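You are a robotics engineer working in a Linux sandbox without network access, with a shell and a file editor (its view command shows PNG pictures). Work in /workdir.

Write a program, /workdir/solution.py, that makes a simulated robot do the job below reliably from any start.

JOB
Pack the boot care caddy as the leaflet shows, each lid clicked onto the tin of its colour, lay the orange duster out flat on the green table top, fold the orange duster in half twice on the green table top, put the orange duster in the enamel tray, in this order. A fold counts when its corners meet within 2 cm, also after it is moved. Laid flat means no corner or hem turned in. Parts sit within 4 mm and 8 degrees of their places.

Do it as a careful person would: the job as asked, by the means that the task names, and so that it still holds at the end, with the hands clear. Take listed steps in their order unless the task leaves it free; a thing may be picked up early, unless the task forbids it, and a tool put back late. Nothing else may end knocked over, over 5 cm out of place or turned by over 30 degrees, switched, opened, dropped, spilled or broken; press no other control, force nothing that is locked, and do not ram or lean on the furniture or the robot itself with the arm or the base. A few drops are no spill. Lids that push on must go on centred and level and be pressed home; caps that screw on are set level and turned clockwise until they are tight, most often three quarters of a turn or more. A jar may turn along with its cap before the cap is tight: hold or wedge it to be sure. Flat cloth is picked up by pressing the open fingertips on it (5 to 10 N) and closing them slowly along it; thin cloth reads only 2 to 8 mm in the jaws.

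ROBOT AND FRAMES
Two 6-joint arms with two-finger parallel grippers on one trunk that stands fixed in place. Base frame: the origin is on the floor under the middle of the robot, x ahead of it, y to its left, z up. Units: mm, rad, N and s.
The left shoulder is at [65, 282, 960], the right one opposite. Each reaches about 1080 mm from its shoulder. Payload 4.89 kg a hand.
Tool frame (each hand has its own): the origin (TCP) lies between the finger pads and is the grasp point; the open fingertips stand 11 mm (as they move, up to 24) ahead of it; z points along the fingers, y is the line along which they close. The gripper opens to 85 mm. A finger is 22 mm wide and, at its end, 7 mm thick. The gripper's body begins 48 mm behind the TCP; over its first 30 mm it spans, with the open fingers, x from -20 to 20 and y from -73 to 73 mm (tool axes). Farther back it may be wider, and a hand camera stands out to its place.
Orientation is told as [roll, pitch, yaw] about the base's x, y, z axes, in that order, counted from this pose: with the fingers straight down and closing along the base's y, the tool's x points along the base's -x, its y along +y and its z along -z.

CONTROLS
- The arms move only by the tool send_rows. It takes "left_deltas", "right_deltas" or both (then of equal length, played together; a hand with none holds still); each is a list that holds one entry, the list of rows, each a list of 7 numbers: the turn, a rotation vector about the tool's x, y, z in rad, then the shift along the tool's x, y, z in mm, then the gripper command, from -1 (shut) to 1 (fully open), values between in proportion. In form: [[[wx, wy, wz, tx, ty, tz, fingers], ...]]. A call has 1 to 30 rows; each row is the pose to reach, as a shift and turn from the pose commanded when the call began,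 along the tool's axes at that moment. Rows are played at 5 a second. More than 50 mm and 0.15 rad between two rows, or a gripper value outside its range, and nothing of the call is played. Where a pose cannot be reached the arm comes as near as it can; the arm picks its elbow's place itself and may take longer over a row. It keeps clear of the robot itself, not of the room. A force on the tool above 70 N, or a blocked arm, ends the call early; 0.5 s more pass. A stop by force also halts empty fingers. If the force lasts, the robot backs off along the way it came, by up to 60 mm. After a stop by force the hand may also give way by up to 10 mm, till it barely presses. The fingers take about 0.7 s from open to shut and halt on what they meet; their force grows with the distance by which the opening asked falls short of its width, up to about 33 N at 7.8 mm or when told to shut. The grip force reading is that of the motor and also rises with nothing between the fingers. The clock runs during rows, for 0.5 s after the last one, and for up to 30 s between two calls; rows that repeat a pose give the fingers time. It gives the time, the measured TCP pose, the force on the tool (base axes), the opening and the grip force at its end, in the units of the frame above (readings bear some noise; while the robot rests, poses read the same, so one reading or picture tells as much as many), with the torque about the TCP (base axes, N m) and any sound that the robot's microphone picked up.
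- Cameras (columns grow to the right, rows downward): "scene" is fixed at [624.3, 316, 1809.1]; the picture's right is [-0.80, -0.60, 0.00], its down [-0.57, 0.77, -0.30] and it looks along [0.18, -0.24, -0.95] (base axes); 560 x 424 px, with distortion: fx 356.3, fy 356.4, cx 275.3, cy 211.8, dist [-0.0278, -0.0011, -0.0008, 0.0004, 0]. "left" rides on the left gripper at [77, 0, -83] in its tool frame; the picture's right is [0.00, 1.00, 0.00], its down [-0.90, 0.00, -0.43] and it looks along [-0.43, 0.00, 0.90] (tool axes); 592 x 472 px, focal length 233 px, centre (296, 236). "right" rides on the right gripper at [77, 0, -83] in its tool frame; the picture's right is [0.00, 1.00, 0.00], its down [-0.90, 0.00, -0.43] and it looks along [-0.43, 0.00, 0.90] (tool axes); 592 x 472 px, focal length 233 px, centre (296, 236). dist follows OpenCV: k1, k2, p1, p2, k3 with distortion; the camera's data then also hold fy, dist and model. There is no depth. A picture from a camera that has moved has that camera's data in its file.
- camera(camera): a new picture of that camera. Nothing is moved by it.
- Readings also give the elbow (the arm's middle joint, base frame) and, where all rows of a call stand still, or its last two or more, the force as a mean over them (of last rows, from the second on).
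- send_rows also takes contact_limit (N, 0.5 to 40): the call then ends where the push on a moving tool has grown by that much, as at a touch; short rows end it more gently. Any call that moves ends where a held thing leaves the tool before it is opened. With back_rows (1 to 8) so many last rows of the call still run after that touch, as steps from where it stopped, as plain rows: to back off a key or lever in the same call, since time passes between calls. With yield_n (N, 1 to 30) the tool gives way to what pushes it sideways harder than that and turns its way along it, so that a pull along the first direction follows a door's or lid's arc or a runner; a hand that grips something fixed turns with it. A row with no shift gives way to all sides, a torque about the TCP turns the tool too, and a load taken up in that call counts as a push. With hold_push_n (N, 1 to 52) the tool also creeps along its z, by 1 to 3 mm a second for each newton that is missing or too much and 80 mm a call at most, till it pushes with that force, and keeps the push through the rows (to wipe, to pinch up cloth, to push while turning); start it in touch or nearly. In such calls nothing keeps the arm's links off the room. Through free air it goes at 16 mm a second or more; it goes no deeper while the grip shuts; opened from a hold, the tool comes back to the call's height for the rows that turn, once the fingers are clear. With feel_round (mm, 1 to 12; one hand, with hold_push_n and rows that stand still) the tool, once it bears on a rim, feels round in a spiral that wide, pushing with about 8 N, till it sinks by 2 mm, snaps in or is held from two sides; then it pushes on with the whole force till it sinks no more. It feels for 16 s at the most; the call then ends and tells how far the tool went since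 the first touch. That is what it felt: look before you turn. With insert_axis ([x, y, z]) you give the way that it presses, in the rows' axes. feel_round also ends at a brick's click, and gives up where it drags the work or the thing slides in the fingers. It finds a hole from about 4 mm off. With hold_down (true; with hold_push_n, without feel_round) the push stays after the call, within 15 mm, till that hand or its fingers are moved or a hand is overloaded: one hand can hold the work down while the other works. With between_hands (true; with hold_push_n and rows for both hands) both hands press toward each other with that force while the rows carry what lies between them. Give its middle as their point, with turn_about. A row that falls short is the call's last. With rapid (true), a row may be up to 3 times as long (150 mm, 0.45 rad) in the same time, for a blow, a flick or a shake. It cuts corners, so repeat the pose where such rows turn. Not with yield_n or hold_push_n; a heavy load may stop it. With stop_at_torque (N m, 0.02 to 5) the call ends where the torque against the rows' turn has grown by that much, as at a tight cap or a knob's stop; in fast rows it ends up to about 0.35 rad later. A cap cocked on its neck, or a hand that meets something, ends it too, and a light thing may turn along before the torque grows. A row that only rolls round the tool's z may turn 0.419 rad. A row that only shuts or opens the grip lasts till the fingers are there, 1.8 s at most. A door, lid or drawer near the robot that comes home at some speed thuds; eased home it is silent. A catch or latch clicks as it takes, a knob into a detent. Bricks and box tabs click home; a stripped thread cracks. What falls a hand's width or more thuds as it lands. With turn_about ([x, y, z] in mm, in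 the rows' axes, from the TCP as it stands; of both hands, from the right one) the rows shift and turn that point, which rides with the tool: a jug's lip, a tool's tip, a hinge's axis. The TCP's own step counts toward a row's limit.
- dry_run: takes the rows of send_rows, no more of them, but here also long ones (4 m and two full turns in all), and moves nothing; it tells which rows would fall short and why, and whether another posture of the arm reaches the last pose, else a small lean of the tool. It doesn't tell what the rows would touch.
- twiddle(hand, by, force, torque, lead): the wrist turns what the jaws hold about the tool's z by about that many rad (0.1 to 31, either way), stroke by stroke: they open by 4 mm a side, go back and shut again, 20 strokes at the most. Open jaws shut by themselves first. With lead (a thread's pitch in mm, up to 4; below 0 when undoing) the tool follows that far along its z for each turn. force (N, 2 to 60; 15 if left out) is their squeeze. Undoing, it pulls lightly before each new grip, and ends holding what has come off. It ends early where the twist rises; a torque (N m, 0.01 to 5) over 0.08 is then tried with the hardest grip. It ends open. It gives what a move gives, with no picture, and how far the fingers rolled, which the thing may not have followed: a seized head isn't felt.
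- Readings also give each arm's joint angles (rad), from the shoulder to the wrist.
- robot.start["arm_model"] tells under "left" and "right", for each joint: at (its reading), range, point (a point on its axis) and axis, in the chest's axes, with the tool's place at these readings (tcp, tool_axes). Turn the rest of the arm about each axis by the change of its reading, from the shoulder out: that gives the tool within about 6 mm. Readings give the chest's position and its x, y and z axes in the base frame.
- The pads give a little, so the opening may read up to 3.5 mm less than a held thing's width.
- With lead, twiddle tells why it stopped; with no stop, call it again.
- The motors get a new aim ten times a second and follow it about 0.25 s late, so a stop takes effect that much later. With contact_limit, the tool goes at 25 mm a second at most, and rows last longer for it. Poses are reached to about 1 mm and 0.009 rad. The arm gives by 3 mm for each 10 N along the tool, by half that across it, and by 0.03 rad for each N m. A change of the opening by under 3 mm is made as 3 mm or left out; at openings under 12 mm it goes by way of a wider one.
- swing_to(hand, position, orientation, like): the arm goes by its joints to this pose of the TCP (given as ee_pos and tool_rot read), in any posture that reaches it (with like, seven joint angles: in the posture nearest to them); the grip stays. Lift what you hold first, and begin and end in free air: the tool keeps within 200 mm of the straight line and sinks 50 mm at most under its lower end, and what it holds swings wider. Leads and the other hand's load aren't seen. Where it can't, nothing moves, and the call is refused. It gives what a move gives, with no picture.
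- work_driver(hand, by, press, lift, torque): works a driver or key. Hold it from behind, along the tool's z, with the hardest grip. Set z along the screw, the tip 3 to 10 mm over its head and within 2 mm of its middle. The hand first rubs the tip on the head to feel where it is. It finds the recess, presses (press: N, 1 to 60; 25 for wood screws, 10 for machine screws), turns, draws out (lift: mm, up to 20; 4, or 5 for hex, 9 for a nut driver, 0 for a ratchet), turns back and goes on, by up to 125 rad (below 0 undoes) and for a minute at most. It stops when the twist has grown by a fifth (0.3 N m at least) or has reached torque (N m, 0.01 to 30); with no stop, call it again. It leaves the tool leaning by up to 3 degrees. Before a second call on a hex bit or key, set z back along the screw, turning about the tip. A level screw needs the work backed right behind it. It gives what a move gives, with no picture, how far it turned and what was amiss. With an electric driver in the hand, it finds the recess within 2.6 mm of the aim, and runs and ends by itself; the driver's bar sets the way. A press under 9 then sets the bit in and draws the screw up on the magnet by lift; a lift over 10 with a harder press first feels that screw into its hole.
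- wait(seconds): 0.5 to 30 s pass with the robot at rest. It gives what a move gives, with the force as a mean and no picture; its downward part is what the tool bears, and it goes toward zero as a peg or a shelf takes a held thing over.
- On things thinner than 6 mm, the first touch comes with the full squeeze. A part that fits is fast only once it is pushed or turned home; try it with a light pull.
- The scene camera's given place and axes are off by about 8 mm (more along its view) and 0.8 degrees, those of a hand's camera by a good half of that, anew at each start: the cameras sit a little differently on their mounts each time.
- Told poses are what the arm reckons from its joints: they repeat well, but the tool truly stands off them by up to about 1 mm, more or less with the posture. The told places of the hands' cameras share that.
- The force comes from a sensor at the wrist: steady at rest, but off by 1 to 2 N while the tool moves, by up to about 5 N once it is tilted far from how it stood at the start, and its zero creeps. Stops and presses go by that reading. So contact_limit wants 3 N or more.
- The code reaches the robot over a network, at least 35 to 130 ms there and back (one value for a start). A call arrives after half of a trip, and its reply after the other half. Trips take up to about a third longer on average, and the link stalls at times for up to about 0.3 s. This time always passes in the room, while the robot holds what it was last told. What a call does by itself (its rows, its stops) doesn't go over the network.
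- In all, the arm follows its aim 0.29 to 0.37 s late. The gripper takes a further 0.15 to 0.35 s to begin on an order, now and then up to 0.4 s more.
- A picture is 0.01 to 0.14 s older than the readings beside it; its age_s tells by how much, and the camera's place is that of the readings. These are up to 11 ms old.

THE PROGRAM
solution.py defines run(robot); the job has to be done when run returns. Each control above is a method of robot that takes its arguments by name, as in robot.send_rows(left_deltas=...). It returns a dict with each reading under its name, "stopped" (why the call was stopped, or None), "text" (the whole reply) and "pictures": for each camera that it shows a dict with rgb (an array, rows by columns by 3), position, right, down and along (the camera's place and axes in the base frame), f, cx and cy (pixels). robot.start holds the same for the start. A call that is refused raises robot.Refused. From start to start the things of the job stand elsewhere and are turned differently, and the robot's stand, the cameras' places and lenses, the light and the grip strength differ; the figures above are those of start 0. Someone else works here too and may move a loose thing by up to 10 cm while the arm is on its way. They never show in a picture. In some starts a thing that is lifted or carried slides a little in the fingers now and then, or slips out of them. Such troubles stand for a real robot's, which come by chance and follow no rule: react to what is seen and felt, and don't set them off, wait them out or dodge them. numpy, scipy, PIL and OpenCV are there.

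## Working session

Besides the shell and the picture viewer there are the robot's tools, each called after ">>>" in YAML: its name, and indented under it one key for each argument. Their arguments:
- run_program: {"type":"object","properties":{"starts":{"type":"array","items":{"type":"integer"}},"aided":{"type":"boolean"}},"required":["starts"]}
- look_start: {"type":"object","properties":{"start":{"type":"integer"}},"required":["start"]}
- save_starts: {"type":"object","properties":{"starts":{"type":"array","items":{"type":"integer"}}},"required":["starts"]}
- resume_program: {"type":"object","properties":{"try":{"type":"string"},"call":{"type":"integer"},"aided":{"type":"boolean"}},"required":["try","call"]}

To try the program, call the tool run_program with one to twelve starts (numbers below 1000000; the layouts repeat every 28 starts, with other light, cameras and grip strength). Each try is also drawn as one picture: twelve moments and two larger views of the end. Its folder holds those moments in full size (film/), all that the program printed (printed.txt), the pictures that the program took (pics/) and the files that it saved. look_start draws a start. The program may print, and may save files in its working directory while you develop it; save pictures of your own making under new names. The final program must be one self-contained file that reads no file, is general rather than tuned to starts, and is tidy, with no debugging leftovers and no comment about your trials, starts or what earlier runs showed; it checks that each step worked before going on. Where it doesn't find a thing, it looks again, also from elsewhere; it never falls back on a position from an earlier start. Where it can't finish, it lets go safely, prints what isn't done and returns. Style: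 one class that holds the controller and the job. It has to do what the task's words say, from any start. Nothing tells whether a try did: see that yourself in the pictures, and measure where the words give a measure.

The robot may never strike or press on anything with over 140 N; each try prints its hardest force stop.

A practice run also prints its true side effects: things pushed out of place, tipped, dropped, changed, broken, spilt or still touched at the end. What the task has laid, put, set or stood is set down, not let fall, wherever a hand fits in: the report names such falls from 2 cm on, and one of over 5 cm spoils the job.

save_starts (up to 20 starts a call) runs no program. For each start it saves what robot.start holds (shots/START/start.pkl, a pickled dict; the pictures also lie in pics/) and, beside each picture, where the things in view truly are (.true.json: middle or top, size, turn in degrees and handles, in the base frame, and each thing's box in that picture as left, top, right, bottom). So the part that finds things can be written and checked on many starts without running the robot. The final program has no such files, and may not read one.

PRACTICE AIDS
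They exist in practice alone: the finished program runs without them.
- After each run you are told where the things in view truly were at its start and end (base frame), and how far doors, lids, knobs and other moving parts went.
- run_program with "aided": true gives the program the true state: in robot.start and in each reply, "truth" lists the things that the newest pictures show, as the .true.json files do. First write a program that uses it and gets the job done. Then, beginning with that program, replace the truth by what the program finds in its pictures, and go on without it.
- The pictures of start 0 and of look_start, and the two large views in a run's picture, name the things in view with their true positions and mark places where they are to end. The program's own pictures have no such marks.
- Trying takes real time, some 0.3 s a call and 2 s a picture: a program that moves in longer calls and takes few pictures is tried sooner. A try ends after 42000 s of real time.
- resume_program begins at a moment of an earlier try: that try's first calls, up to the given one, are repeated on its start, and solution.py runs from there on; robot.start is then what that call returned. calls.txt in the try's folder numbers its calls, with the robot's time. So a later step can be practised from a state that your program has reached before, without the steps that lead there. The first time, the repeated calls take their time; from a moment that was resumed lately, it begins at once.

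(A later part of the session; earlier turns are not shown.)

```bash
cd /workdir && ls && wc -l src/*.py && cat src/a_head.py && cat src/y_run.py
```

```text
__pycache__
build.sh
dev
mont.py
pics
runs
shots
solution.py
src
start0
v
   202 src/a_head.py
   162 src/b_motion.py
   256 src/c_vision.py
   162 src/d_survey.py
   235 src/e_caddy.py
   669 src/f_cloth.py
    19 src/y_run.py
   101 src/z_debug.py
  1806 total
"""Packs the boot care caddy, then flattens and folds the duster and lays it in the tray."""
import itertools
from types import SimpleNamespace

import cv2
import numpy as np
from scipy import ndimage
from scipy.optimize import least_squares
from scipy.spatial.transform import Rotation

TABLE, TABLE_DEPTH = 740.0, 520.0
UP = np.array([0.0, 0.0, 1.0])
DOWNWARD = np.diag([-1.0, 1.0, -1.0])
SIDE, OTHER = {"left": 1, "right": -1}, {"left": "right", "right": "left"}
LENS = np.array([77.0, 0.0, -83.0])

# Half length, half width and height of each shape, whose frame sits in the middle of its foot.
SIZE = {"caddy": (125, 58, 26), "tin": (25, 25, 34), "lid": (28.5, 28.5, 12),
        "brush": (48, 14, 34), "bottle": (14, 14, 75), "tray": (100, 95, 25)}
# Where the foot of each part belongs in the caddy's frame, in the order of the leaflet.
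SEATS = {"black tin": (-92, 22, 12), "red tin": (-24, 22, 12), "green tin": (44, 22, 12),
         "black lid": (-92, 22, 38), "red lid": (-24, 22, 38), "green lid": (44, 22, 38),
         "black brush": (-62, -35, 12), "yellow brush": (62, -35, 12), "oil bottle": (103, 22, 12)}
# Height of the fingertips over the foot of a part when it is gripped.
GRIP_HEIGHT = {"tin": 18, "lid": 2, "brush": 19, "bottle": 27}
CADDY, TRAY = "wooden caddy", "white tray"
# The length of the duster's side.
SHEET = 300.0
# How often the duster is looked at and worked on before it is given up.
ROUNDS = 30
OPEN1, OPEN2, INSET1 = 42, 76, 37
# The bottle's outline as radius and height, from its foot to the top of its cap.
BOTTLE = np.array([(0, 0.9), (14, 0.9), (14, 15.3), (14, 44), (13.8, 51), (8.8, 62.5), (8.8, 73.6), (0, 73.6)])


def unit(v):
    return v / np.maximum(np.linalg.norm(v, axis=-1, keepdims=True), 1e-9)


def turn(vector):
    return Rotation.from_rotvec(vector).as_matrix()


def spin(angle):
    return turn(angle * UP)


def wrap(angle):
    return (angle + np.pi) % (2 * np.pi) - np.pi


def heading(v):
    return np.arctan2(v[1], v[0])


def ramp(x, low, high):
    return np.clip((x - low) / (high - low), 0, 1)


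def toward(angle):
    return np.array([np.cos(angle), np.sin(angle)])


def patch(xs, ys):
    """Points that cover a level rectangle."""
    return np.array(list(itertools.product(np.linspace(*xs, 7), np.linspace(*ys, 7))))


def depth_in(rim, place):
    """How far a place lies within an outline."""
    return cv2.pointPolygonTest(rim.astype(np.float32), tuple(map(float, place)), True)


def at(xy, z):
    return np.array([xy[0], xy[1], z], float)


def shape_of(name):
    return name.split()[-1]


def circle(radius, z, count, centre=(0, 0)):
    """Points on a level circle, with their tangents."""
    angles = (np.arange(count) + 0.5) * 2 * np.pi / count
    out = np.stack([np.cos(angles), np.sin(angles), 0 * angles], 1)
    return at(centre, z) + radius * out, np.cross(UP, out)


def stretch(a, b, count):
    """Points along a straight edge, short of its ends, with their tangents."""
    a, b = np.asarray(a, float), np.asarray(b, float)
    share = (np.arange(count)[:, None] + 1) / (count + 1)
    return a + share * (b - a), np.tile(unit(b - a), (count, 1))


def rectangle(half_x, half_y, z, gap, centre=(0, 0)):
    """The four sides of a level rectangle, counter-clockwise."""
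    corners = [at(centre, z) + (sx * half_x, sy * half_y, 0) for sx, sy in ((-1, -1), (1, -1), (1, 1), (-1, 1))]
    return [stretch(a, b, max(4, int(np.linalg.norm(b - a) / gap)))
            for a, b in zip(corners, corners[1:] + corners[:1])]


def distance_to(shape, points):
    """Signed distance from points, given in a shape's frame, to its bounding solid."""
    half_x, half_y, height = SIZE[shape]
    if half_x == half_y:
        radius = np.interp(points[..., 2], *BOTTLE[4:7].T[::-1]) if shape == "bottle" else half_x
        sides = [np.hypot(points[..., 0], points[..., 1]) - radius]
    else:
        sides = [abs(points[..., 0]) - half_x, abs(points[..., 1]) - half_y]
    sides = np.stack(sides + [abs(points[..., 2] - height / 2) - height / 2])
    return np.linalg.norm(np.maximum(sides, 0), axis=0) + np.minimum(sides.max(0), 0)


def outline(name, eye):
    """Edges of a thing as seen from eye: points, tangents and whether they brighten outward."""
    shape, edges = shape_of(name), []
    if shape == "lid":
        edges = [(*circle(16.75, 12, 36), 1), (*circle(20.3, 12, 36), -1)]
    elif shape == "tin":
        far = np.linalg.norm(eye) > 170
        edges = [(*circle(24.6, 34, 48), -1)] + [(*circle(22.15, 34, 48), 1)] * int(far and name != "green tin")
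    elif name == "black brush":
        edges = [(*side, 0) for side in rectangle(46.7, 13.2, 33.8, 4) for _ in range(3 if side[1][0, 1] else 1)]
    elif shape == "brush":
        for top, low in zip(rectangle(47.5, 13.7, 33.3, 4), rectangle(47.7, 14, 20, 4)):
            facing = np.cross(top[1][0], UP) @ (eye - top[0][0]) > 0
            side = top if not facing else (low[0][::2], low[1][::2])
            edges += [(*side, 0)] * (3 if side[1][0, 1] else 1)
    elif shape == "tray":
        for top, low in zip(rectangle(100, 95, 25, 8), rectangle(100, 95, 1, 8)):
            points, tangents = low if np.cross(top[1][0], UP) @ (eye - top[0][0]) > 0 else top
            edges += [(points[2:-2], tangents[2:-2], -1)]
    elif shape == "caddy":
        for top, low in zip(rectangle(125.2, 58.2, 26, 6), rectangle(125, 58, 0, 12)):
            facing = np.cross(top[1][0], UP) @ (eye - top[0][0]) > 0
            edges += [(*top, 0)] + [(*low, 0)] * int(facing)
        for part, seat in SEATS.items():
            if shape_of(part) == "brush":
                edges += [(*side, 0) for side in rectangle(48.8, 14.85, 26, 6, seat)]
            elif shape_of(part) != "lid":
                radius = SIZE[shape_of(part)][0] * 1.012 + 0.35
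                edges += [(*circle(radius, 26, int(radius * 1.2), seat), 0)]
    else:
        rim, tangents = circle(1, 0, 28)
        facing = []
        for (r0, z0), (r1, z1) in zip(BOTTLE, BOTTLE[1:]):
            facing.append((z1 - z0) * (rim @ eye - r0) - (r1 - r0) * (eye[2] - z0) > 0)
            limb = (r0 + (r1 - r0) * (eye[2] - z0) / (z1 - z0)) / np.hypot(*eye[:2]) if z1 > z0 else 2
            for side in (-1, 1) if abs(limb) < 1 else ():
                out = spin(heading(eye) + side * np.arccos(limb))[:, 0]
                edges += [(*stretch(r0 * out + z0 * UP, r1 * out + z1 * UP, int((z1 - z0) / 3)), 0)]
        for (r, z), below, above in zip(BOTTLE[1:], facing, facing[1:]):
            shown = (below != above) | (below & (z in BOTTLE[[2, 3, 5], 1]))
            edges += [((r * rim + z * UP)[shown], tangents[shown], 0)]
    points, tangents = (np.concatenate([edge[k] for edge in edges]) for k in (0, 1))
    return points, tangents, np.concatenate([np.full(len(edge[0]), edge[2]) for edge in edges])


def fingertip(width):
    """How far the fingertips stand ahead of the TCP at this opening."""
    return np.sqrt(57.0 ** 2 - (width / 2 - 5) ** 2) - 31.9


def hand_hulls(width):
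    """Corners of convex pieces that together cover the gripper, in the tool frame."""
    tip, half = fingertip(width), width / 2
    pieces = [[(11, half, tip), (11, half + 7, tip), (11, half, tip - 38), (11, half + 11, tip - 33)],
              [(14, half + 2, tip - 38), (14, half + 24, tip - 33), (20, half, tip - 46),
               (20, 8, -58), (14, half + 30, tip - 52), (14, max(half + 31, 50), -62)]]
    hulls = [np.array([(sx * x, side * y, z) for x, y, z in piece for sx in (-1, 1)], float)
             for piece in pieces for side in (-1, 1)]
    return hulls + [np.array(list(itertools.product((-30, 30), (-36, 36), (-70, -54))), float)]


def tool_axes(yaw, pitch=0.0):
    """Fingers down, the camera's side facing away from yaw; pitch leans the fingertips toward yaw."""
    return spin(yaw) @ turn((0, -pitch, 0)) @ DOWNWARD


def split(axes):
    """The level rotation vector and the yaw that make up a tool's orientation."""
    sideways = np.cross(-UP, axes[:, 2])
    lean = unit(sideways) * np.arctan2(np.linalg.norm(sideways), -axes[2, 2])
    return lean, heading(-(turn(-lean) @ axes)[:, 0])


def compose(outer, inner):
    return outer[0] + outer[1] @ inner[0], outer[1] @ inner[1]


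def invert(pose):
    return -pose[0] @ pose[1], pose[1].T


def raised(pose, by):
    return pose[0] + by * UP, pose[1]


class Job:
    """The controller and the job."""


    # ---------------------------------------------------------------- the job

    def run(self):
        steps = ["pack the caddy", "lay the duster flat", "fold it once", "fold it again", "put it in the tray"]
        done = 0
        try:
            if self.survey() and self.pack():
                done = 1 + self.finish_duster()
            self.put_down()
            for hand in SIDE:
                self.park(hand)
        except (RuntimeError, self.robot.Refused) as trouble:
            print("Stopped:", trouble)
        print("Not done: " + ", ".join(steps[done:]) if steps[done:] else "The job is done.")


def run(robot):
    Job(robot).run()
```

```bash
cd /workdir && cat src/b_motion.py
```

```text
    def __init__(self, robot):
        self.robot = robot
        self.state = dict(robot.start)
        self.opening = {hand: 85.0 for hand in SIDE}
        self.table_colour, self.mount, self.calibrated = {}, {}, set()
        self.heard = []
        self.things, self.packed = {}, []
        self.table = None
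        self.packer = "left"
        self.pinched = {}
        self.ground = self.bench = self.duster = self.crease = None
        self.lifts = itertools.count()

    # ---------------------------------------------------------------- moving

    def pose(self, hand):
        axes = Rotation.from_euler("xyz", self.state[hand + "_tool_rot"]).as_matrix() @ DOWNWARD
        return np.array(self.state[hand + "_ee_pos"], float), axes

    def width(self, hand):
        return float(np.clip(self.state[hand + "_width"], 0, 85))

    def force(self, hand):
        return np.array(self.state[hand + "_contact_force"], float)

    def shoulder(self, hand):
        return np.array(self.state["chest position"]) + (60, 420 * SIDE[hand], 0)

    def posture(self, hand, pose):
        """The stretch from shoulder to wrist, the arm's heading and the wrist's roll for a tool pose."""
        position, axes = pose
        x, y, z = position - 242 * axes[:, 2] - self.shoulder(hand)
        radius = np.sqrt(max(x * x + y * y - 133.5 ** 2, 1))
        bearing = np.arctan2(y, x) + SIDE[hand] * np.arctan2(133.5, radius)
        cos, sin = np.cos(bearing), np.sin(bearing)
        link = axes.T @ (-sin, cos, 0)
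        link = np.array([-link[1], link[0], 0]) / max(np.hypot(link[0], link[1]), 1e-6)
        offset = 100 * axes @ link
        reach = np.hypot(radius - offset[0] * cos - offset[1] * sin, z - offset[2])
        return reach, bearing, np.arctan2(link[1], -link[0])

    def reaches(self, hand, pose, margin=0):
        reach, _, roll = self.posture(hand, pose)
        return 170 < reach < 811 - margin and abs(roll) < 2.75

    def limbs(self, hand, pose):
        """Balls that cover the forearm, wrist and hand at a tool pose, as centres and radii."""
        position, axes = pose
        bearing = spin(self.posture(hand, pose)[1])
        inward = -SIDE[hand] * bearing[:, 1]
        link = unit(np.cross(axes[:, 2], bearing[:, 1])) * np.sign(-axes[2, 2])
        third = position - 242 * axes[:, 2]
        second = third - 100 * link
        first = second - 127 * inward
        span = first - self.shoulder(hand)
        length = min(np.linalg.norm(span), 816)
        along = (length ** 2 + 425 ** 2 - 392 ** 2) / (2 * length)
        elbow = (self.shoulder(hand) + along * unit(span)
                 + np.sqrt(max(425 ** 2 - along ** 2, 0)) * np.cross(unit(span), bearing[:, 1]))
        pieces = [(elbow, first, 46), (first - 20 * inward, second, 48), (second - 20 * link, third, 48),
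                  (third - 20 * axes[:, 2], position - 80 * axes[:, 2], 48),
                  (position + axes @ (0, -35, -40), position + axes @ (0, 35, -40), 25),
                  (position + axes @ (40, 0, -110), position + axes @ LENS, 32)]
        return (np.concatenate([np.linspace(a, b, 8) for a, b, _ in pieces]),
                np.repeat([radius for *_, radius in pieces], 8))

    def gap(self, poses):
        """The room between the two arms at these tool poses."""
        (left, left_radii), (right, right_radii) = (self.limbs(hand, poses[hand]) for hand in SIDE)
        return (np.linalg.norm(left[:, None] - right, axis=-1) - left_radii[:, None] - right_radii).min()

    def path(self, hand, start, goal, step=45.0):
        """Poses from start to goal, turning the way round that the wrist allows."""
        (lean0, yaw0), (lean1, yaw1) = split(start[1]), split(goal[1])
        (_, bearing0, roll0), (_, bearing1, roll1) = self.posture(hand, start), self.posture(hand, goal)
        likely = wrap(bearing1 - bearing0) - (roll1 - roll0)
        swing = likely + wrap(yaw1 - yaw0 - likely)
        count = int(max(np.linalg.norm(goal[0] - start[0]) / step,
                        np.hypot(swing, np.linalg.norm(lean1 - lean0)) / 0.135)) + 1
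        poses = []
        for share in np.arange(1, count + 1) / count:
            position = start[0] + share * (goal[0] - start[0])
            axes = turn(lean0 + share * (lean1 - lean0)) @ tool_axes(yaw0 + share * swing)
            poses.append((position, axes))
        return poses

    def within_reach(self, hand, pose):
        """The pose, drawn toward the shoulder as far as the arm needs."""
        inward = unit((self.shoulder(hand) - pose[0]) * (1, 1, 0))
        for _ in range(3):
            pose = pose[0] + inward * max(self.posture(hand, pose)[0] - 812, 0), pose[1]
        return pose

    def play(self, tracks, **options):
        """Plays each hand's list of (position, axes, opening); tells why it stopped early, if it did."""
        count = max(map(len, tracks.values()))
        tracks = {hand: track + track[-1:] * (count - len(track)) for hand, track in tracks.items()}
        origins = {hand: self.pose(hand) for hand in SIDE}
        gaps = [self.gap({**origins, **{hand: track[row][:2] for hand, track in tracks.items()}}) for row in range(count)]
        if min(gaps) < min(12, self.gap(origins) - 3):
            raise RuntimeError("the arms would meet")
        for first in range(0, count, 30):
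            deltas = {}
            for hand, track in tracks.items():
                rows, (origin, frame) = track[first:first + 30], origins[hand]
                deltas[hand + "_deltas"] = [[[*Rotation.from_matrix(frame.T @ axes).as_rotvec().tolist(),
                                              *((position - origin) @ frame).tolist(), 2 * opening / 85 - 1]
                                             for position, axes, opening in rows]]
                origins[hand], self.opening[hand] = rows[-1][:2], rows[-1][2]
            self.state.update(self.robot.send_rows(**deltas, **options))
            self.heard += [line for line in self.state["text"].splitlines() if line.startswith("heard")]
            if self.state["stopped"]:
                break
        return self.state["stopped"]

    def route(self, hand, goals, step=45.0):
        poses = [self.pose(hand)]
        for goal in goals:
            poses += self.path(hand, poses[-1], goal, step)
        rows = poses[:1]
        for pose in poses[1:]:
            rows += self.path(hand, rows[-1], self.within_reach(hand, pose), 49.0)
        return rows[1:]

    def move(self, hand, *goals, opening=None, step=45.0, settle=0, **options):
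        opening = self.opening[hand] if opening is None else float(opening)
        track = [(*pose, opening) for pose in self.route(hand, goals, step)]
        return self.play({hand: track + track[-1:] * settle}, **options)

    def grip(self, hand, opening, rows=2):
        return self.play({hand: [(*self.pose(hand), float(opening))] * rows})

    def travel(self, hand, goal, height, **options):
        """Goes to a pose with the TCP no lower than height while it moves sideways."""
        here = self.pose(hand)
        goals = [raised(here, height - here[0][2])] if here[0][2] < height - 2 else []
        goals += [raised(goal, height - goal[0][2])] if goal[0][2] < height - 2 else []
        return self.move(hand, *goals, goal, **options)

    def press(self, hand, force, rows, **options):
        """Pushes straight down with this force."""
        position, axes = self.pose(hand)
        return self.play({hand: [(position, axes, self.opening[hand])] * rows},
                         hold_push_n=force, insert_axis=(-UP @ axes).tolist(), **options)

    def park(self, hand):
        """Takes a hand out of the way, high up in front of its own shoulder."""
        place = at(self.shoulder(hand) + (400, 0, 0), TABLE + 290)
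        if np.linalg.norm(self.pose(hand)[0] - place) > 20:
            self.travel(hand, (place, tool_axes(0)), TABLE + 160)

    def room(self, pose, opening, things):
        """How much room the hand has at a pose, from these things and from the leaflets behind the table."""
        hulls = hand_hulls(opening)
        local = np.concatenate([((hull[:, None] + hull) / 2)[np.triu_indices(len(hull))] for hull in hulls] + [[LENS]])
        points = pose[0] + local @ pose[1].T
        girth = np.where(np.arange(len(points)) == len(points) - 1, 30, 0)
        gaps = [self.table.back - 35 + 0.25 * (points[:, 2] - TABLE) - points @ self.table.axes[:, 1]]
        gaps += [distance_to(shape_of(name), (points - position) @ axes) for name, (position, axes) in things.items()
                 if np.linalg.norm(position[:2] - pose[0][:2]) < 130 + SIZE[shape_of(name)][0]]
        return (np.min(gaps, 0) - girth).min()
```

```bash
cd /workdir && sed -n 1,340p src/f_cloth.py
```

```text
    # ---------------------------------------------------------------- seeing the duster and the tray

    def orange(self, view, places, level):
        """Where a view shows the duster's colour, the caddy apart, and where it shows anything."""
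        tone, shown = self.plan_view(view, places, TABLE + level)
        orange = (shown & (self.likeness(tone, "orange") > 0.5)).astype(np.uint8)
        step = places[1, 0, 0] - places[0, 0, 0]
        margin = 4 if view.camera in self.calibrated else 14
        for name, (position, axes) in self.things.items():
            half_x, half_y, height = np.add(SIZE[shape_of(name)], margin)
            box = position + np.array(list(itertools.product((-half_x, half_x), (-half_y, half_y), (0, height)))) @ axes.T
            shadow = view.eye + (box - view.eye) * (TABLE + level - view.eye[2]) / (box - view.eye)[:, 2:]
            if name != TRAY:
                hull = cv2.convexHull(((shadow[:, 1::-1] - places[0, 0, ::-1]) / step).astype(np.int32))
                cv2.fillConvexPoly(orange, hull, 0)
        return cv2.medianBlur(orange, 3), shown

    def silhouette(self, view, centre, level=2.0):
        """The outline of the duster as a view shows it, counter-clockwise, with a point every millimetre."""
        places = self.grid(centre, 340, 1)
        orange, shown = self.orange(view, places, level)
        local = (places @ self.table.axes[:2, :2])
        orange *= np.all((local > self.table.low - 25) & (local < self.table.high), -1)
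        contours, _ = cv2.findContours(orange, cv2.RETR_EXTERNAL, cv2.CHAIN_APPROX_NONE)
        contour = max(contours, key=cv2.contourArea, default=None)
        if contour is None or cv2.contourArea(contour) < 10000:
            return None
        contour = contour[:, 0, ::-1]
        cut = ndimage.binary_dilation(np.pad(~shown[1:-1, 1:-1], 1, constant_values=True), iterations=3)
        rim = ndimage.gaussian_filter1d(places[0, 0] + contour, 1.5, axis=0, mode="wrap")
        area = cv2.contourArea(rim.astype(np.float32), oriented=True)
        rim = np.concatenate([rim, rim[:1]])[::int(np.sign(area))]
        walked = np.concatenate([[0], np.cumsum(np.linalg.norm(np.diff(rim, axis=0), axis=1))])
        rim = np.stack([np.interp(np.arange(int(walked[-1])), walked, rim[:, k]) for k in (0, 1)], 1)
        moments = cv2.moments(rim.astype(np.float32))
        return SimpleNamespace(rim=rim, area=abs(area), cut=cut[tuple(contour.T)].sum() > 8, view=view,
                               centre=np.array([moments["m10"], moments["m01"]]) / moments["m00"])

    def spot_duster(self, views):
        """Where the views show the largest patch of the duster's colour on the table."""
        places = self.grid((700, 0), 900, 5)
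        local = places @ self.table.axes[:2, :2]
        inside = np.all((local > self.table.low) & (local < self.table.high - 20), -1)
        patches = []
        for view in views:
            labels, count = ndimage.label(self.orange(view, places, 15)[0] * inside)
            patches += [places[labels == label + 1] for label in range(count)]
        largest = max(patches, key=len, default=[])
        return largest.mean(0) if len(largest) > 250 else None

    def see_duster(self):
        """Looks at the duster from above until all of it is in the picture, searching the table if need be."""
        spots = self.table_spots()[::3]
        for attempt in range(8):
            if self.duster is None:
                spot = spots[attempt % len(spots)]
                hand = "left" if spot[1] > -100 else "right"
                self.park(OTHER[hand])
                self.duster = self.spot_duster([self.look_at(hand, spot, 420, opening=85), self.look("scene")])
                continue
            target = at(self.duster, TABLE)
            hand = self.packer if np.linalg.norm(target - self.shoulder(self.packer)) < 1020 else OTHER[self.packer]
            self.park(OTHER[hand])
            seen = self.silhouette(self.look_at(hand, target, 340 + 25 * min(attempt, 3), opening=85), target)
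            self.dbg_cloth(seen)  #DBG
            self.duster = seen and seen.centre
            if seen and (not seen.cut or attempt > 2):
                return seen
        raise RuntimeError("the duster is not to be seen")

    def see_tray(self, views):
        """Finds the tray, going to look at the likeliest places of it in the views."""
        guesses = [guess for view in views for guess in self.guess_blocks(view, TRAY, (700, 0), 700)
                   if self.on_table(guess[1], -60)]
        places = [self.things.pop(TRAY)[0]] if TRAY in self.things else []
        places += [guess[1] for guess in sorted(guesses, key=lambda guess: -guess[0])[:3]]
        for place in places + self.table_spots()[::2]:
            for _ in range(2):
                hand = "left" if place[1] > 0 else "right"
                self.park(OTHER[hand])
                view = self.look_at(hand, place, 340, opening=85)
                guesses = [guess for guess in self.guess_blocks(view, TRAY, place, 330) if self.on_table(guess[1], -60)]
                if not guesses:
                    break
                score, place, yaw = guesses[0]
                fit = self.fit(view, TRAY, (place, spin(yaw)), self.level_freedoms("tray", 10))
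                self.dbg_tray(guesses[0], fit)  #DBG
                if score > 0.5 and fit and fit.support > 0.65 and fit.shown > 0.7:
                    self.things[TRAY] = fit.pose
                    return view
        raise RuntimeError("the tray is not to be seen")

    @staticmethod
    def corner(rim, index):
        """The tip of the outline near a point of it, and the directions of the edges after and before."""
        lines = []
        for way in (1, -1):
            points = rim[(index + way * np.arange(8, 45)) % len(rim)]
            direction = np.linalg.svd(points - points.mean(0))[2][0]
            lines.append((points.mean(0), direction * np.sign(direction @ (points[-1] - points[0]))))
        (first, after), (second, before) = lines
        tip = first + after * np.linalg.lstsq(np.stack([after, -before], 1), second - first, rcond=None)[0][0]
        blunt = np.linalg.norm(rim - tip, axis=1).min()
        angle = (heading(before) - heading(after)) % (2 * np.pi)
        return SimpleNamespace(tip=tip if blunt < 6 else rim[index], index=index, blunt=blunt, angle=angle,
                               inward=toward(heading(after) + angle / 2))

    def corners(self, rim):
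        """The outline's corners, in their order."""
        ahead, behind = np.roll(rim, -18, 0) - rim, rim - np.roll(rim, 18, 0)
        bend = wrap(heading(ahead.T) - heading(behind.T))
        sharpest = (bend == ndimage.maximum_filter1d(bend, 45, mode="wrap")) & (bend > 0.6)
        found = [self.corner(rim, index) for index in np.flatnonzero(sharpest)]
        return [corner for corner in found if corner.angle < 2.3 and depth_in(rim, corner.tip + 55 * corner.inward) > 12]

    # ---------------------------------------------------------------- choosing where to work

    def map_ground(self, views):
        """Maps how far each place is from the end of the bare table, and from things that stand on it."""
        places = self.grid((700, 0), 900, 4)
        bare = ndimage.binary_closing(self.bare_table(views, places), iterations=3)
        for name in (CADDY, TRAY):
            position, axes = self.things[name]
            bare &= distance_to(shape_of(name), (np.dstack([places, 0 * bare + TABLE + 9]) - position) @ axes) > 0
        local = places @ self.table.axes[:2, :2]
        self.table.low[1] = np.percentile(local[bare][:, 1], 0.4)
        clear = bare | (local[..., 1] < self.table.low[1] + 12) & (local[..., 1] > self.table.low[1] - 200)
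        self.ground = places, *(4 * (ndimage.distance_transform_edt(free) - ndimage.distance_transform_edt(~free))
                                for free in (bare, clear))

    def site(self, lying, passing, hands, facing):
        """The best origin and heading for a lay, whose points must lie on the bare table or pass clear of things
        or be reached by a hand. It should head so far round from straight away from the robot."""
        places, bare, clear = self.ground
        origins = places[(bare > 30) & (np.linalg.norm(places, axis=-1) < 1050)][::3]
        best = None
        for yaw in heading(self.table.axes[:, 0]) + np.radians(np.arange(0, 360, 5)):
            askew = abs(wrap(yaw - facing - heading(origins.T)))
            near, askew = origins[askew < 0.8], askew[askew < 0.8]
            if not len(near):
                continue

            def spread(points):
                return near[:, None] + np.array(points) @ spin(yaw)[:2, :2].T

            cost = 25 * askew ** 2
            for layer, points, enough in ((clear, passing, 20), (bare, lying, 30)):
                spots = np.moveaxis(spread(points) - places[0, 0], -1, 0) / 4
                room = ndimage.map_coordinates(layer, spots, order=1, mode="nearest").min(1)
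                cost += 0.5 * np.maximum(enough - room, 0) + 3 * np.maximum(10 - room, 0)
            for hand, points in hands.items():
                far = np.linalg.norm(spread(points) - self.shoulder(hand)[:2], axis=-1)
                cost += (np.maximum(abs(far - 620) - 180, 0) ** 2).sum(1) / 1200
            if best is None or cost.min() < best[0]:
                best = cost.min(), near[cost.argmin()], yaw, room[cost.argmin()]
        self.P('site', best[0], best[1], np.degrees(wrap(best[2])), best[3])  #DBG
        return best[1:]

    def make_room(self):
        """Pushes the caddy back by a little, and square to the table's edge, with the sides of both fingers."""
        hand, (position, axes), back = self.packer, self.things[CADDY], self.table.axes[:, 1]
        depth = min(46, self.table.back - 105 - position @ back)
        goal = position + (depth - 58 - 10) * back + 13 * UP
        start = goal - (depth + 12 + 60 * abs(axes[:, 0] @ back)) * back
        stance = heading(back), 0.35 * np.cross(back, UP)
        self.sweep({hand: (start + 130 * UP, *stance)}, {hand: (start + 20 * UP, *stance)}, opening=85, settle=1)
        self.sweep({hand: (start - 14 * UP + 14 * 0.35 * back, *stance)}, {hand: (goal - 14 * UP + 14 * 0.35 * back, *stance)},
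                   contact_limit=25)
        self.dbg2('pushed')  #DBG
        self.sweep({hand: (goal - 25 * back, *stance)}, {hand: (goal - 40 * back + 110 * UP, *stance)})
        self.things[CADDY] = position + depth * back, self.table.axes * ((1, 1, 1) if axes[:, 1] @ back > 0 else (-1, -1, 1))
        self.things.update({name: self.seat(name) for name in self.packed})
        view = self.look_at(hand, self.things[CADDY][0], 260, opening=85)
        self.see_caddy(view, {name: self.seat(name) for name in self.packed})

    def choose_bench(self):
        """Chooses the place on the table where the duster is to be laid out; tells how much room it leaves."""
        back, half = self.table.axes[:, 1], SHEET / 2
        middle = 0.6 * self.things[CADDY][0] + 0.4 * self.things[TRAY][0]
        middle += back * (self.table.low[1] + 190 - middle @ back)
        self.map_ground([self.look_at(self.packer, middle, 420, twist, opening=85) for twist in (-0.9, 0.9)])
        places, bare, _ = self.ground
        ahead, aside = back[:2], -self.table.axes[:2, 0]
        edges = self.table.low[1] * ahead + np.arange(-900, 900, 4)[:, None] * aside
        points = edges[:, None] + patch((35, SHEET + 7), (-half, half)) @ (ahead, aside)
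        room = ndimage.map_coordinates(bare, np.moveaxis(points - places[0, 0], -1, 0) / 4, order=1, mode="nearest").min(1)
        cost = 0.5 * np.maximum(30 - room, 0) + 3 * np.maximum(10 - room, 0)
        for (hand, side), along in itertools.product(SIDE.items(), (0, 270)):
            far = np.linalg.norm(edges + along * ahead + side * 120 * aside - self.shoulder(hand)[:2], axis=-1)
            cost += np.maximum(abs(far - 620) - 180, 0) ** 2 / 1200
        edge = edges[cost.argmin()]
        self.bench = SimpleNamespace(edge=edge, centre=edge + (half + 7) * ahead, ahead=ahead, aside=aside)
        self.P('bench', edge, cost.min(), room[cost.argmin()])  #DBG
        return room[cost.argmin()]

    def prepare_bench(self):
        """Finds the tray and the duster, and clears a place to work."""
        self.park(self.packer)
        views = [self.look("scene")]
        views.append(self.see_tray(views))
        self.duster = self.spot_duster(views)
        self.park(OTHER[self.packer])
        if self.choose_bench() < 14:
            self.make_room()
            self.choose_bench()

    # ---------------------------------------------------------------- handling cloth

    def tip(self, hand):
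        """Where a hand's fingertips are when they are shut."""
        position, axes = self.pose(hand)
        return position + fingertip(0) * axes[:, 2]

    def leaned(self, hand, tip, axes):
        """The tool's pose with its shut fingertips at a place, leaning outward as far as the arm needs."""
        outward = np.cross(unit((tip - self.shoulder(hand)) * (1, 1, 0)), UP)
        lean, change = 0.0, 1.2
        for _ in range(10):
            tool = turn(lean * outward) @ axes
            pose = tip - fingertip(0) * tool[:, 2], tool
            short = self.posture(hand, pose)[0] > 806
            if not short and lean == 0:
                break
            change /= 2
            lean += change if short else -change
        return pose

    def sweep(self, *stations, step=35.0, opening=None, settle=0, **options):
        """Leads the fingertips of one hand or both through stations: {hand: (place, yaw, lean)}."""
        now = {}
        for hand in stations[0]:
            lean, yaw = split(self.pose(hand)[1])
            place, goal = stations[0][hand][:2]
            likely = self.posture(hand, self.pose(hand))[2] - self.posture(hand, (place, tool_axes(goal)))[2]
            now[hand] = self.tip(hand), goal - likely - wrap(goal - yaw - likely), lean
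        dense = {hand: [] for hand in now}
        for start, goal in zip((now,) + stations, stations):
            for hand, share in itertools.product(now, np.linspace(0, 1, 80)):
                tip, yaw, lean = (a + share * (b - a) for a, b in zip(start[hand], goal[hand]))
                dense[hand].append(self.leaned(hand, tip, turn(lean) @ tool_axes(yaw)))
        effort = np.max([[max(np.linalg.norm(b[0] - a[0]) / step, np.linalg.norm(b[1] - a[1]) / 0.16)
                          for a, b in zip(poses, poses[1:])] for poses in dense.values()], 0).cumsum()
        picks = 1 + np.searchsorted(effort, np.linspace(0, effort[-1], int(effort[-1]) + 2)[1:] - 1e-9)
        picks = np.concatenate([picks, np.full(settle, picks[-1])])
        return self.play({hand: [(*poses[pick], self.opening[hand] if opening is None else float(opening))
                                 for pick in picks] for hand, poses in dense.items()}, **options)

    def stances(self, hand, place, inward, swing, opening):
        """The ways in which a hand can stand with its fingers in a row along a direction and turn by swing afterwards."""
        ways = []
        for flip, pitch in itertools.product((-1, 1), np.radians(np.arange(-40, 41, 5))):
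            yaw = heading(inward) + flip * np.pi / 2
            axes = tool_axes(yaw, pitch)
            tip = at(place + 7 * np.clip(6 * pitch, -1, 1) * toward(yaw), TABLE + 11 * abs(np.sin(pitch)))
            pose = tip - fingertip(0) * axes[:, 2], axes
            rolls = [self.posture(hand, (pose[0], tool_axes(yaw + share * swing)))[2] for share in (0, 0.5, 1)]
            room = self.room(pose, opening, self.things)
            if self.reaches(hand, pose, 6) and max(np.abs(rolls)) < 2.6 and np.ptp(rolls) < abs(swing) + 0.1 and room > 0:
                cost = 40 * abs(pitch) + max(np.abs(rolls)) + 2 * max(8 - room, 0)
                ways.append(SimpleNamespace(cost=cost, tip=tip, pose=pose, yaw=yaw, flip=flip, pitch=pitch))
        return sorted(ways, key=lambda way: way.cost)

    def touch_down(self, spots, opening, force, clear=20.0):
        """Presses the fingertips of one hand or both on cloth. A spot is the place between the fingers,
        the direction of their row, and how far the hand is to turn afterwards. Gives the stances taken."""
        best = None
        for ways in itertools.product(*(self.stances(hand, *spot, opening) for hand, spot in spots.items())):
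            cost = sum(way.cost for way in ways)
            if best is None or cost < best[0]:
                gap = self.gap({**{hand: self.pose(hand) for hand in SIDE}, **{h: w.pose for h, w in zip(spots, ways)}})
                cost += 0.4 * max(45 - gap, 0)
                if gap > 20 and (best is None or cost < best[0]):
                    best = cost, dict(zip(spots, ways))
        self.dbg_spots(spots, best)  #DBG
        if best is None:
            raise RuntimeError("the hands cannot get at the duster")

        def above(height):
            return {hand: (way.tip + height * UP, way.yaw, split(way.pose[1])[0]) for hand, way in best[1].items()}

        for hand in sorted(spots, key=lambda hand: np.linalg.norm(self.tip(hand)[:2] - spots[hand][0])):
            self.sweep({hand: above(135)[hand]}, step=45, opening=opening)
        self.sweep(above(clear), settle=1)
        self.sweep(above(4), contact_limit=6)
        self.play({hand: [(*self.pose(hand), opening)] * 4 for hand in spots}, hold_push_n=force)
        return best[1]

    def rise(self, hands):
        self.play({hand: [(*self.within_reach(hand, raised(self.pose(hand), rise)), self.opening[hand])
                          for rise in (10, 25, 50, 85, 125)] for hand in hands})

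    def slide(self, moves):
        """Slides the duster over the table under the shut fingertips, each from a place to another."""
        self.touch_down({hand: (start, unit(goal - start), 0.0) for hand, (start, goal) in moves.items()}, 0.0, 4.0)
        count = int(max(np.linalg.norm(goal - start) for start, goal in moves.values()) / 10) + 1
        self.play({hand: [(self.pose(hand)[0] + at(goal - start, 0) * min(row / count, 1), self.pose(hand)[1], 0.0)
                          for row in range(1, count + 3)] for hand, (start, goal) in moves.items()}, hold_push_n=4.0)
        self.dbg2('slid')  #DBG
        self.rise(moves)

    def pinch(self, spots, opening, drift=0.0, twist=0.0, clear=20.0):
        """Pinches cloth with one hand or both, the fingers' row twisted so far from each spot's direction.
        While they close, the hand drifts by a share of their way: at a half, the inner finger stays where it is.
        A hand that has caught nothing rises again."""
        ways = self.touch_down({hand: (place, toward(heading(inward) + twist), swing)
                                for hand, (place, inward, swing) in spots.items()}, opening, 6.0, clear)
        self.dbg2('pressed')  #DBG
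        for _ in range(6):
            opening = min(opening, max(self.width(hand) for hand in spots))
            widths = [*np.arange(opening, 2.5, -4.0)[1:], 0, 0, 0]
            if not self.play({hand: [(self.pose(hand)[0] + at(inward, 0) * (opening - width) * drift, self.pose(hand)[1], width)
                                     for width in widths] for hand, (_, inward, _) in spots.items()}, hold_push_n=6.0):
                break
        self.dbg2('pinched')  #DBG
        self.pinched.update({hand: way.flip * np.pi / 2 + twist for hand, way in ways.items()})
        empty = [hand for hand in spots if not 1.4 < self.width(hand) < 25]
        if empty:
            self.play({hand: [(*raised(self.pose(hand), 8), 0.0)] for hand in empty})
            self.let_go(empty)
        return not empty

    def pinch_corners(self, corners, swings, clear=20.0):
        """Pinches a corner with each of these hands; where the cloth does not rise, tries the other way across."""
        for twist, opening in ((0, 48), (np.pi / 2, 48), (0, 72)):
            if self.pinch({hand: (corner.tip + (18 + opening / 2) * corner.inward, corner.inward, swings[hand])
                           for hand, corner in corners.items() if hand not in self.pinched},
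                          opening, 0.0 if twist else 0.5, twist, clear):
                return
        raise RuntimeError("the duster's corner was not caught")

    def check_grip(self):
        if any(self.width(hand) < 0.8 for hand in self.pinched):
            raise RuntimeError("the duster is not in the fingers")

    def inward(self, hand):
        """The heading from a pinching hand into the cloth."""
        return split(self.pose(hand)[1])[1] - self.pinched[hand]

    def let_go(self, hands):
```

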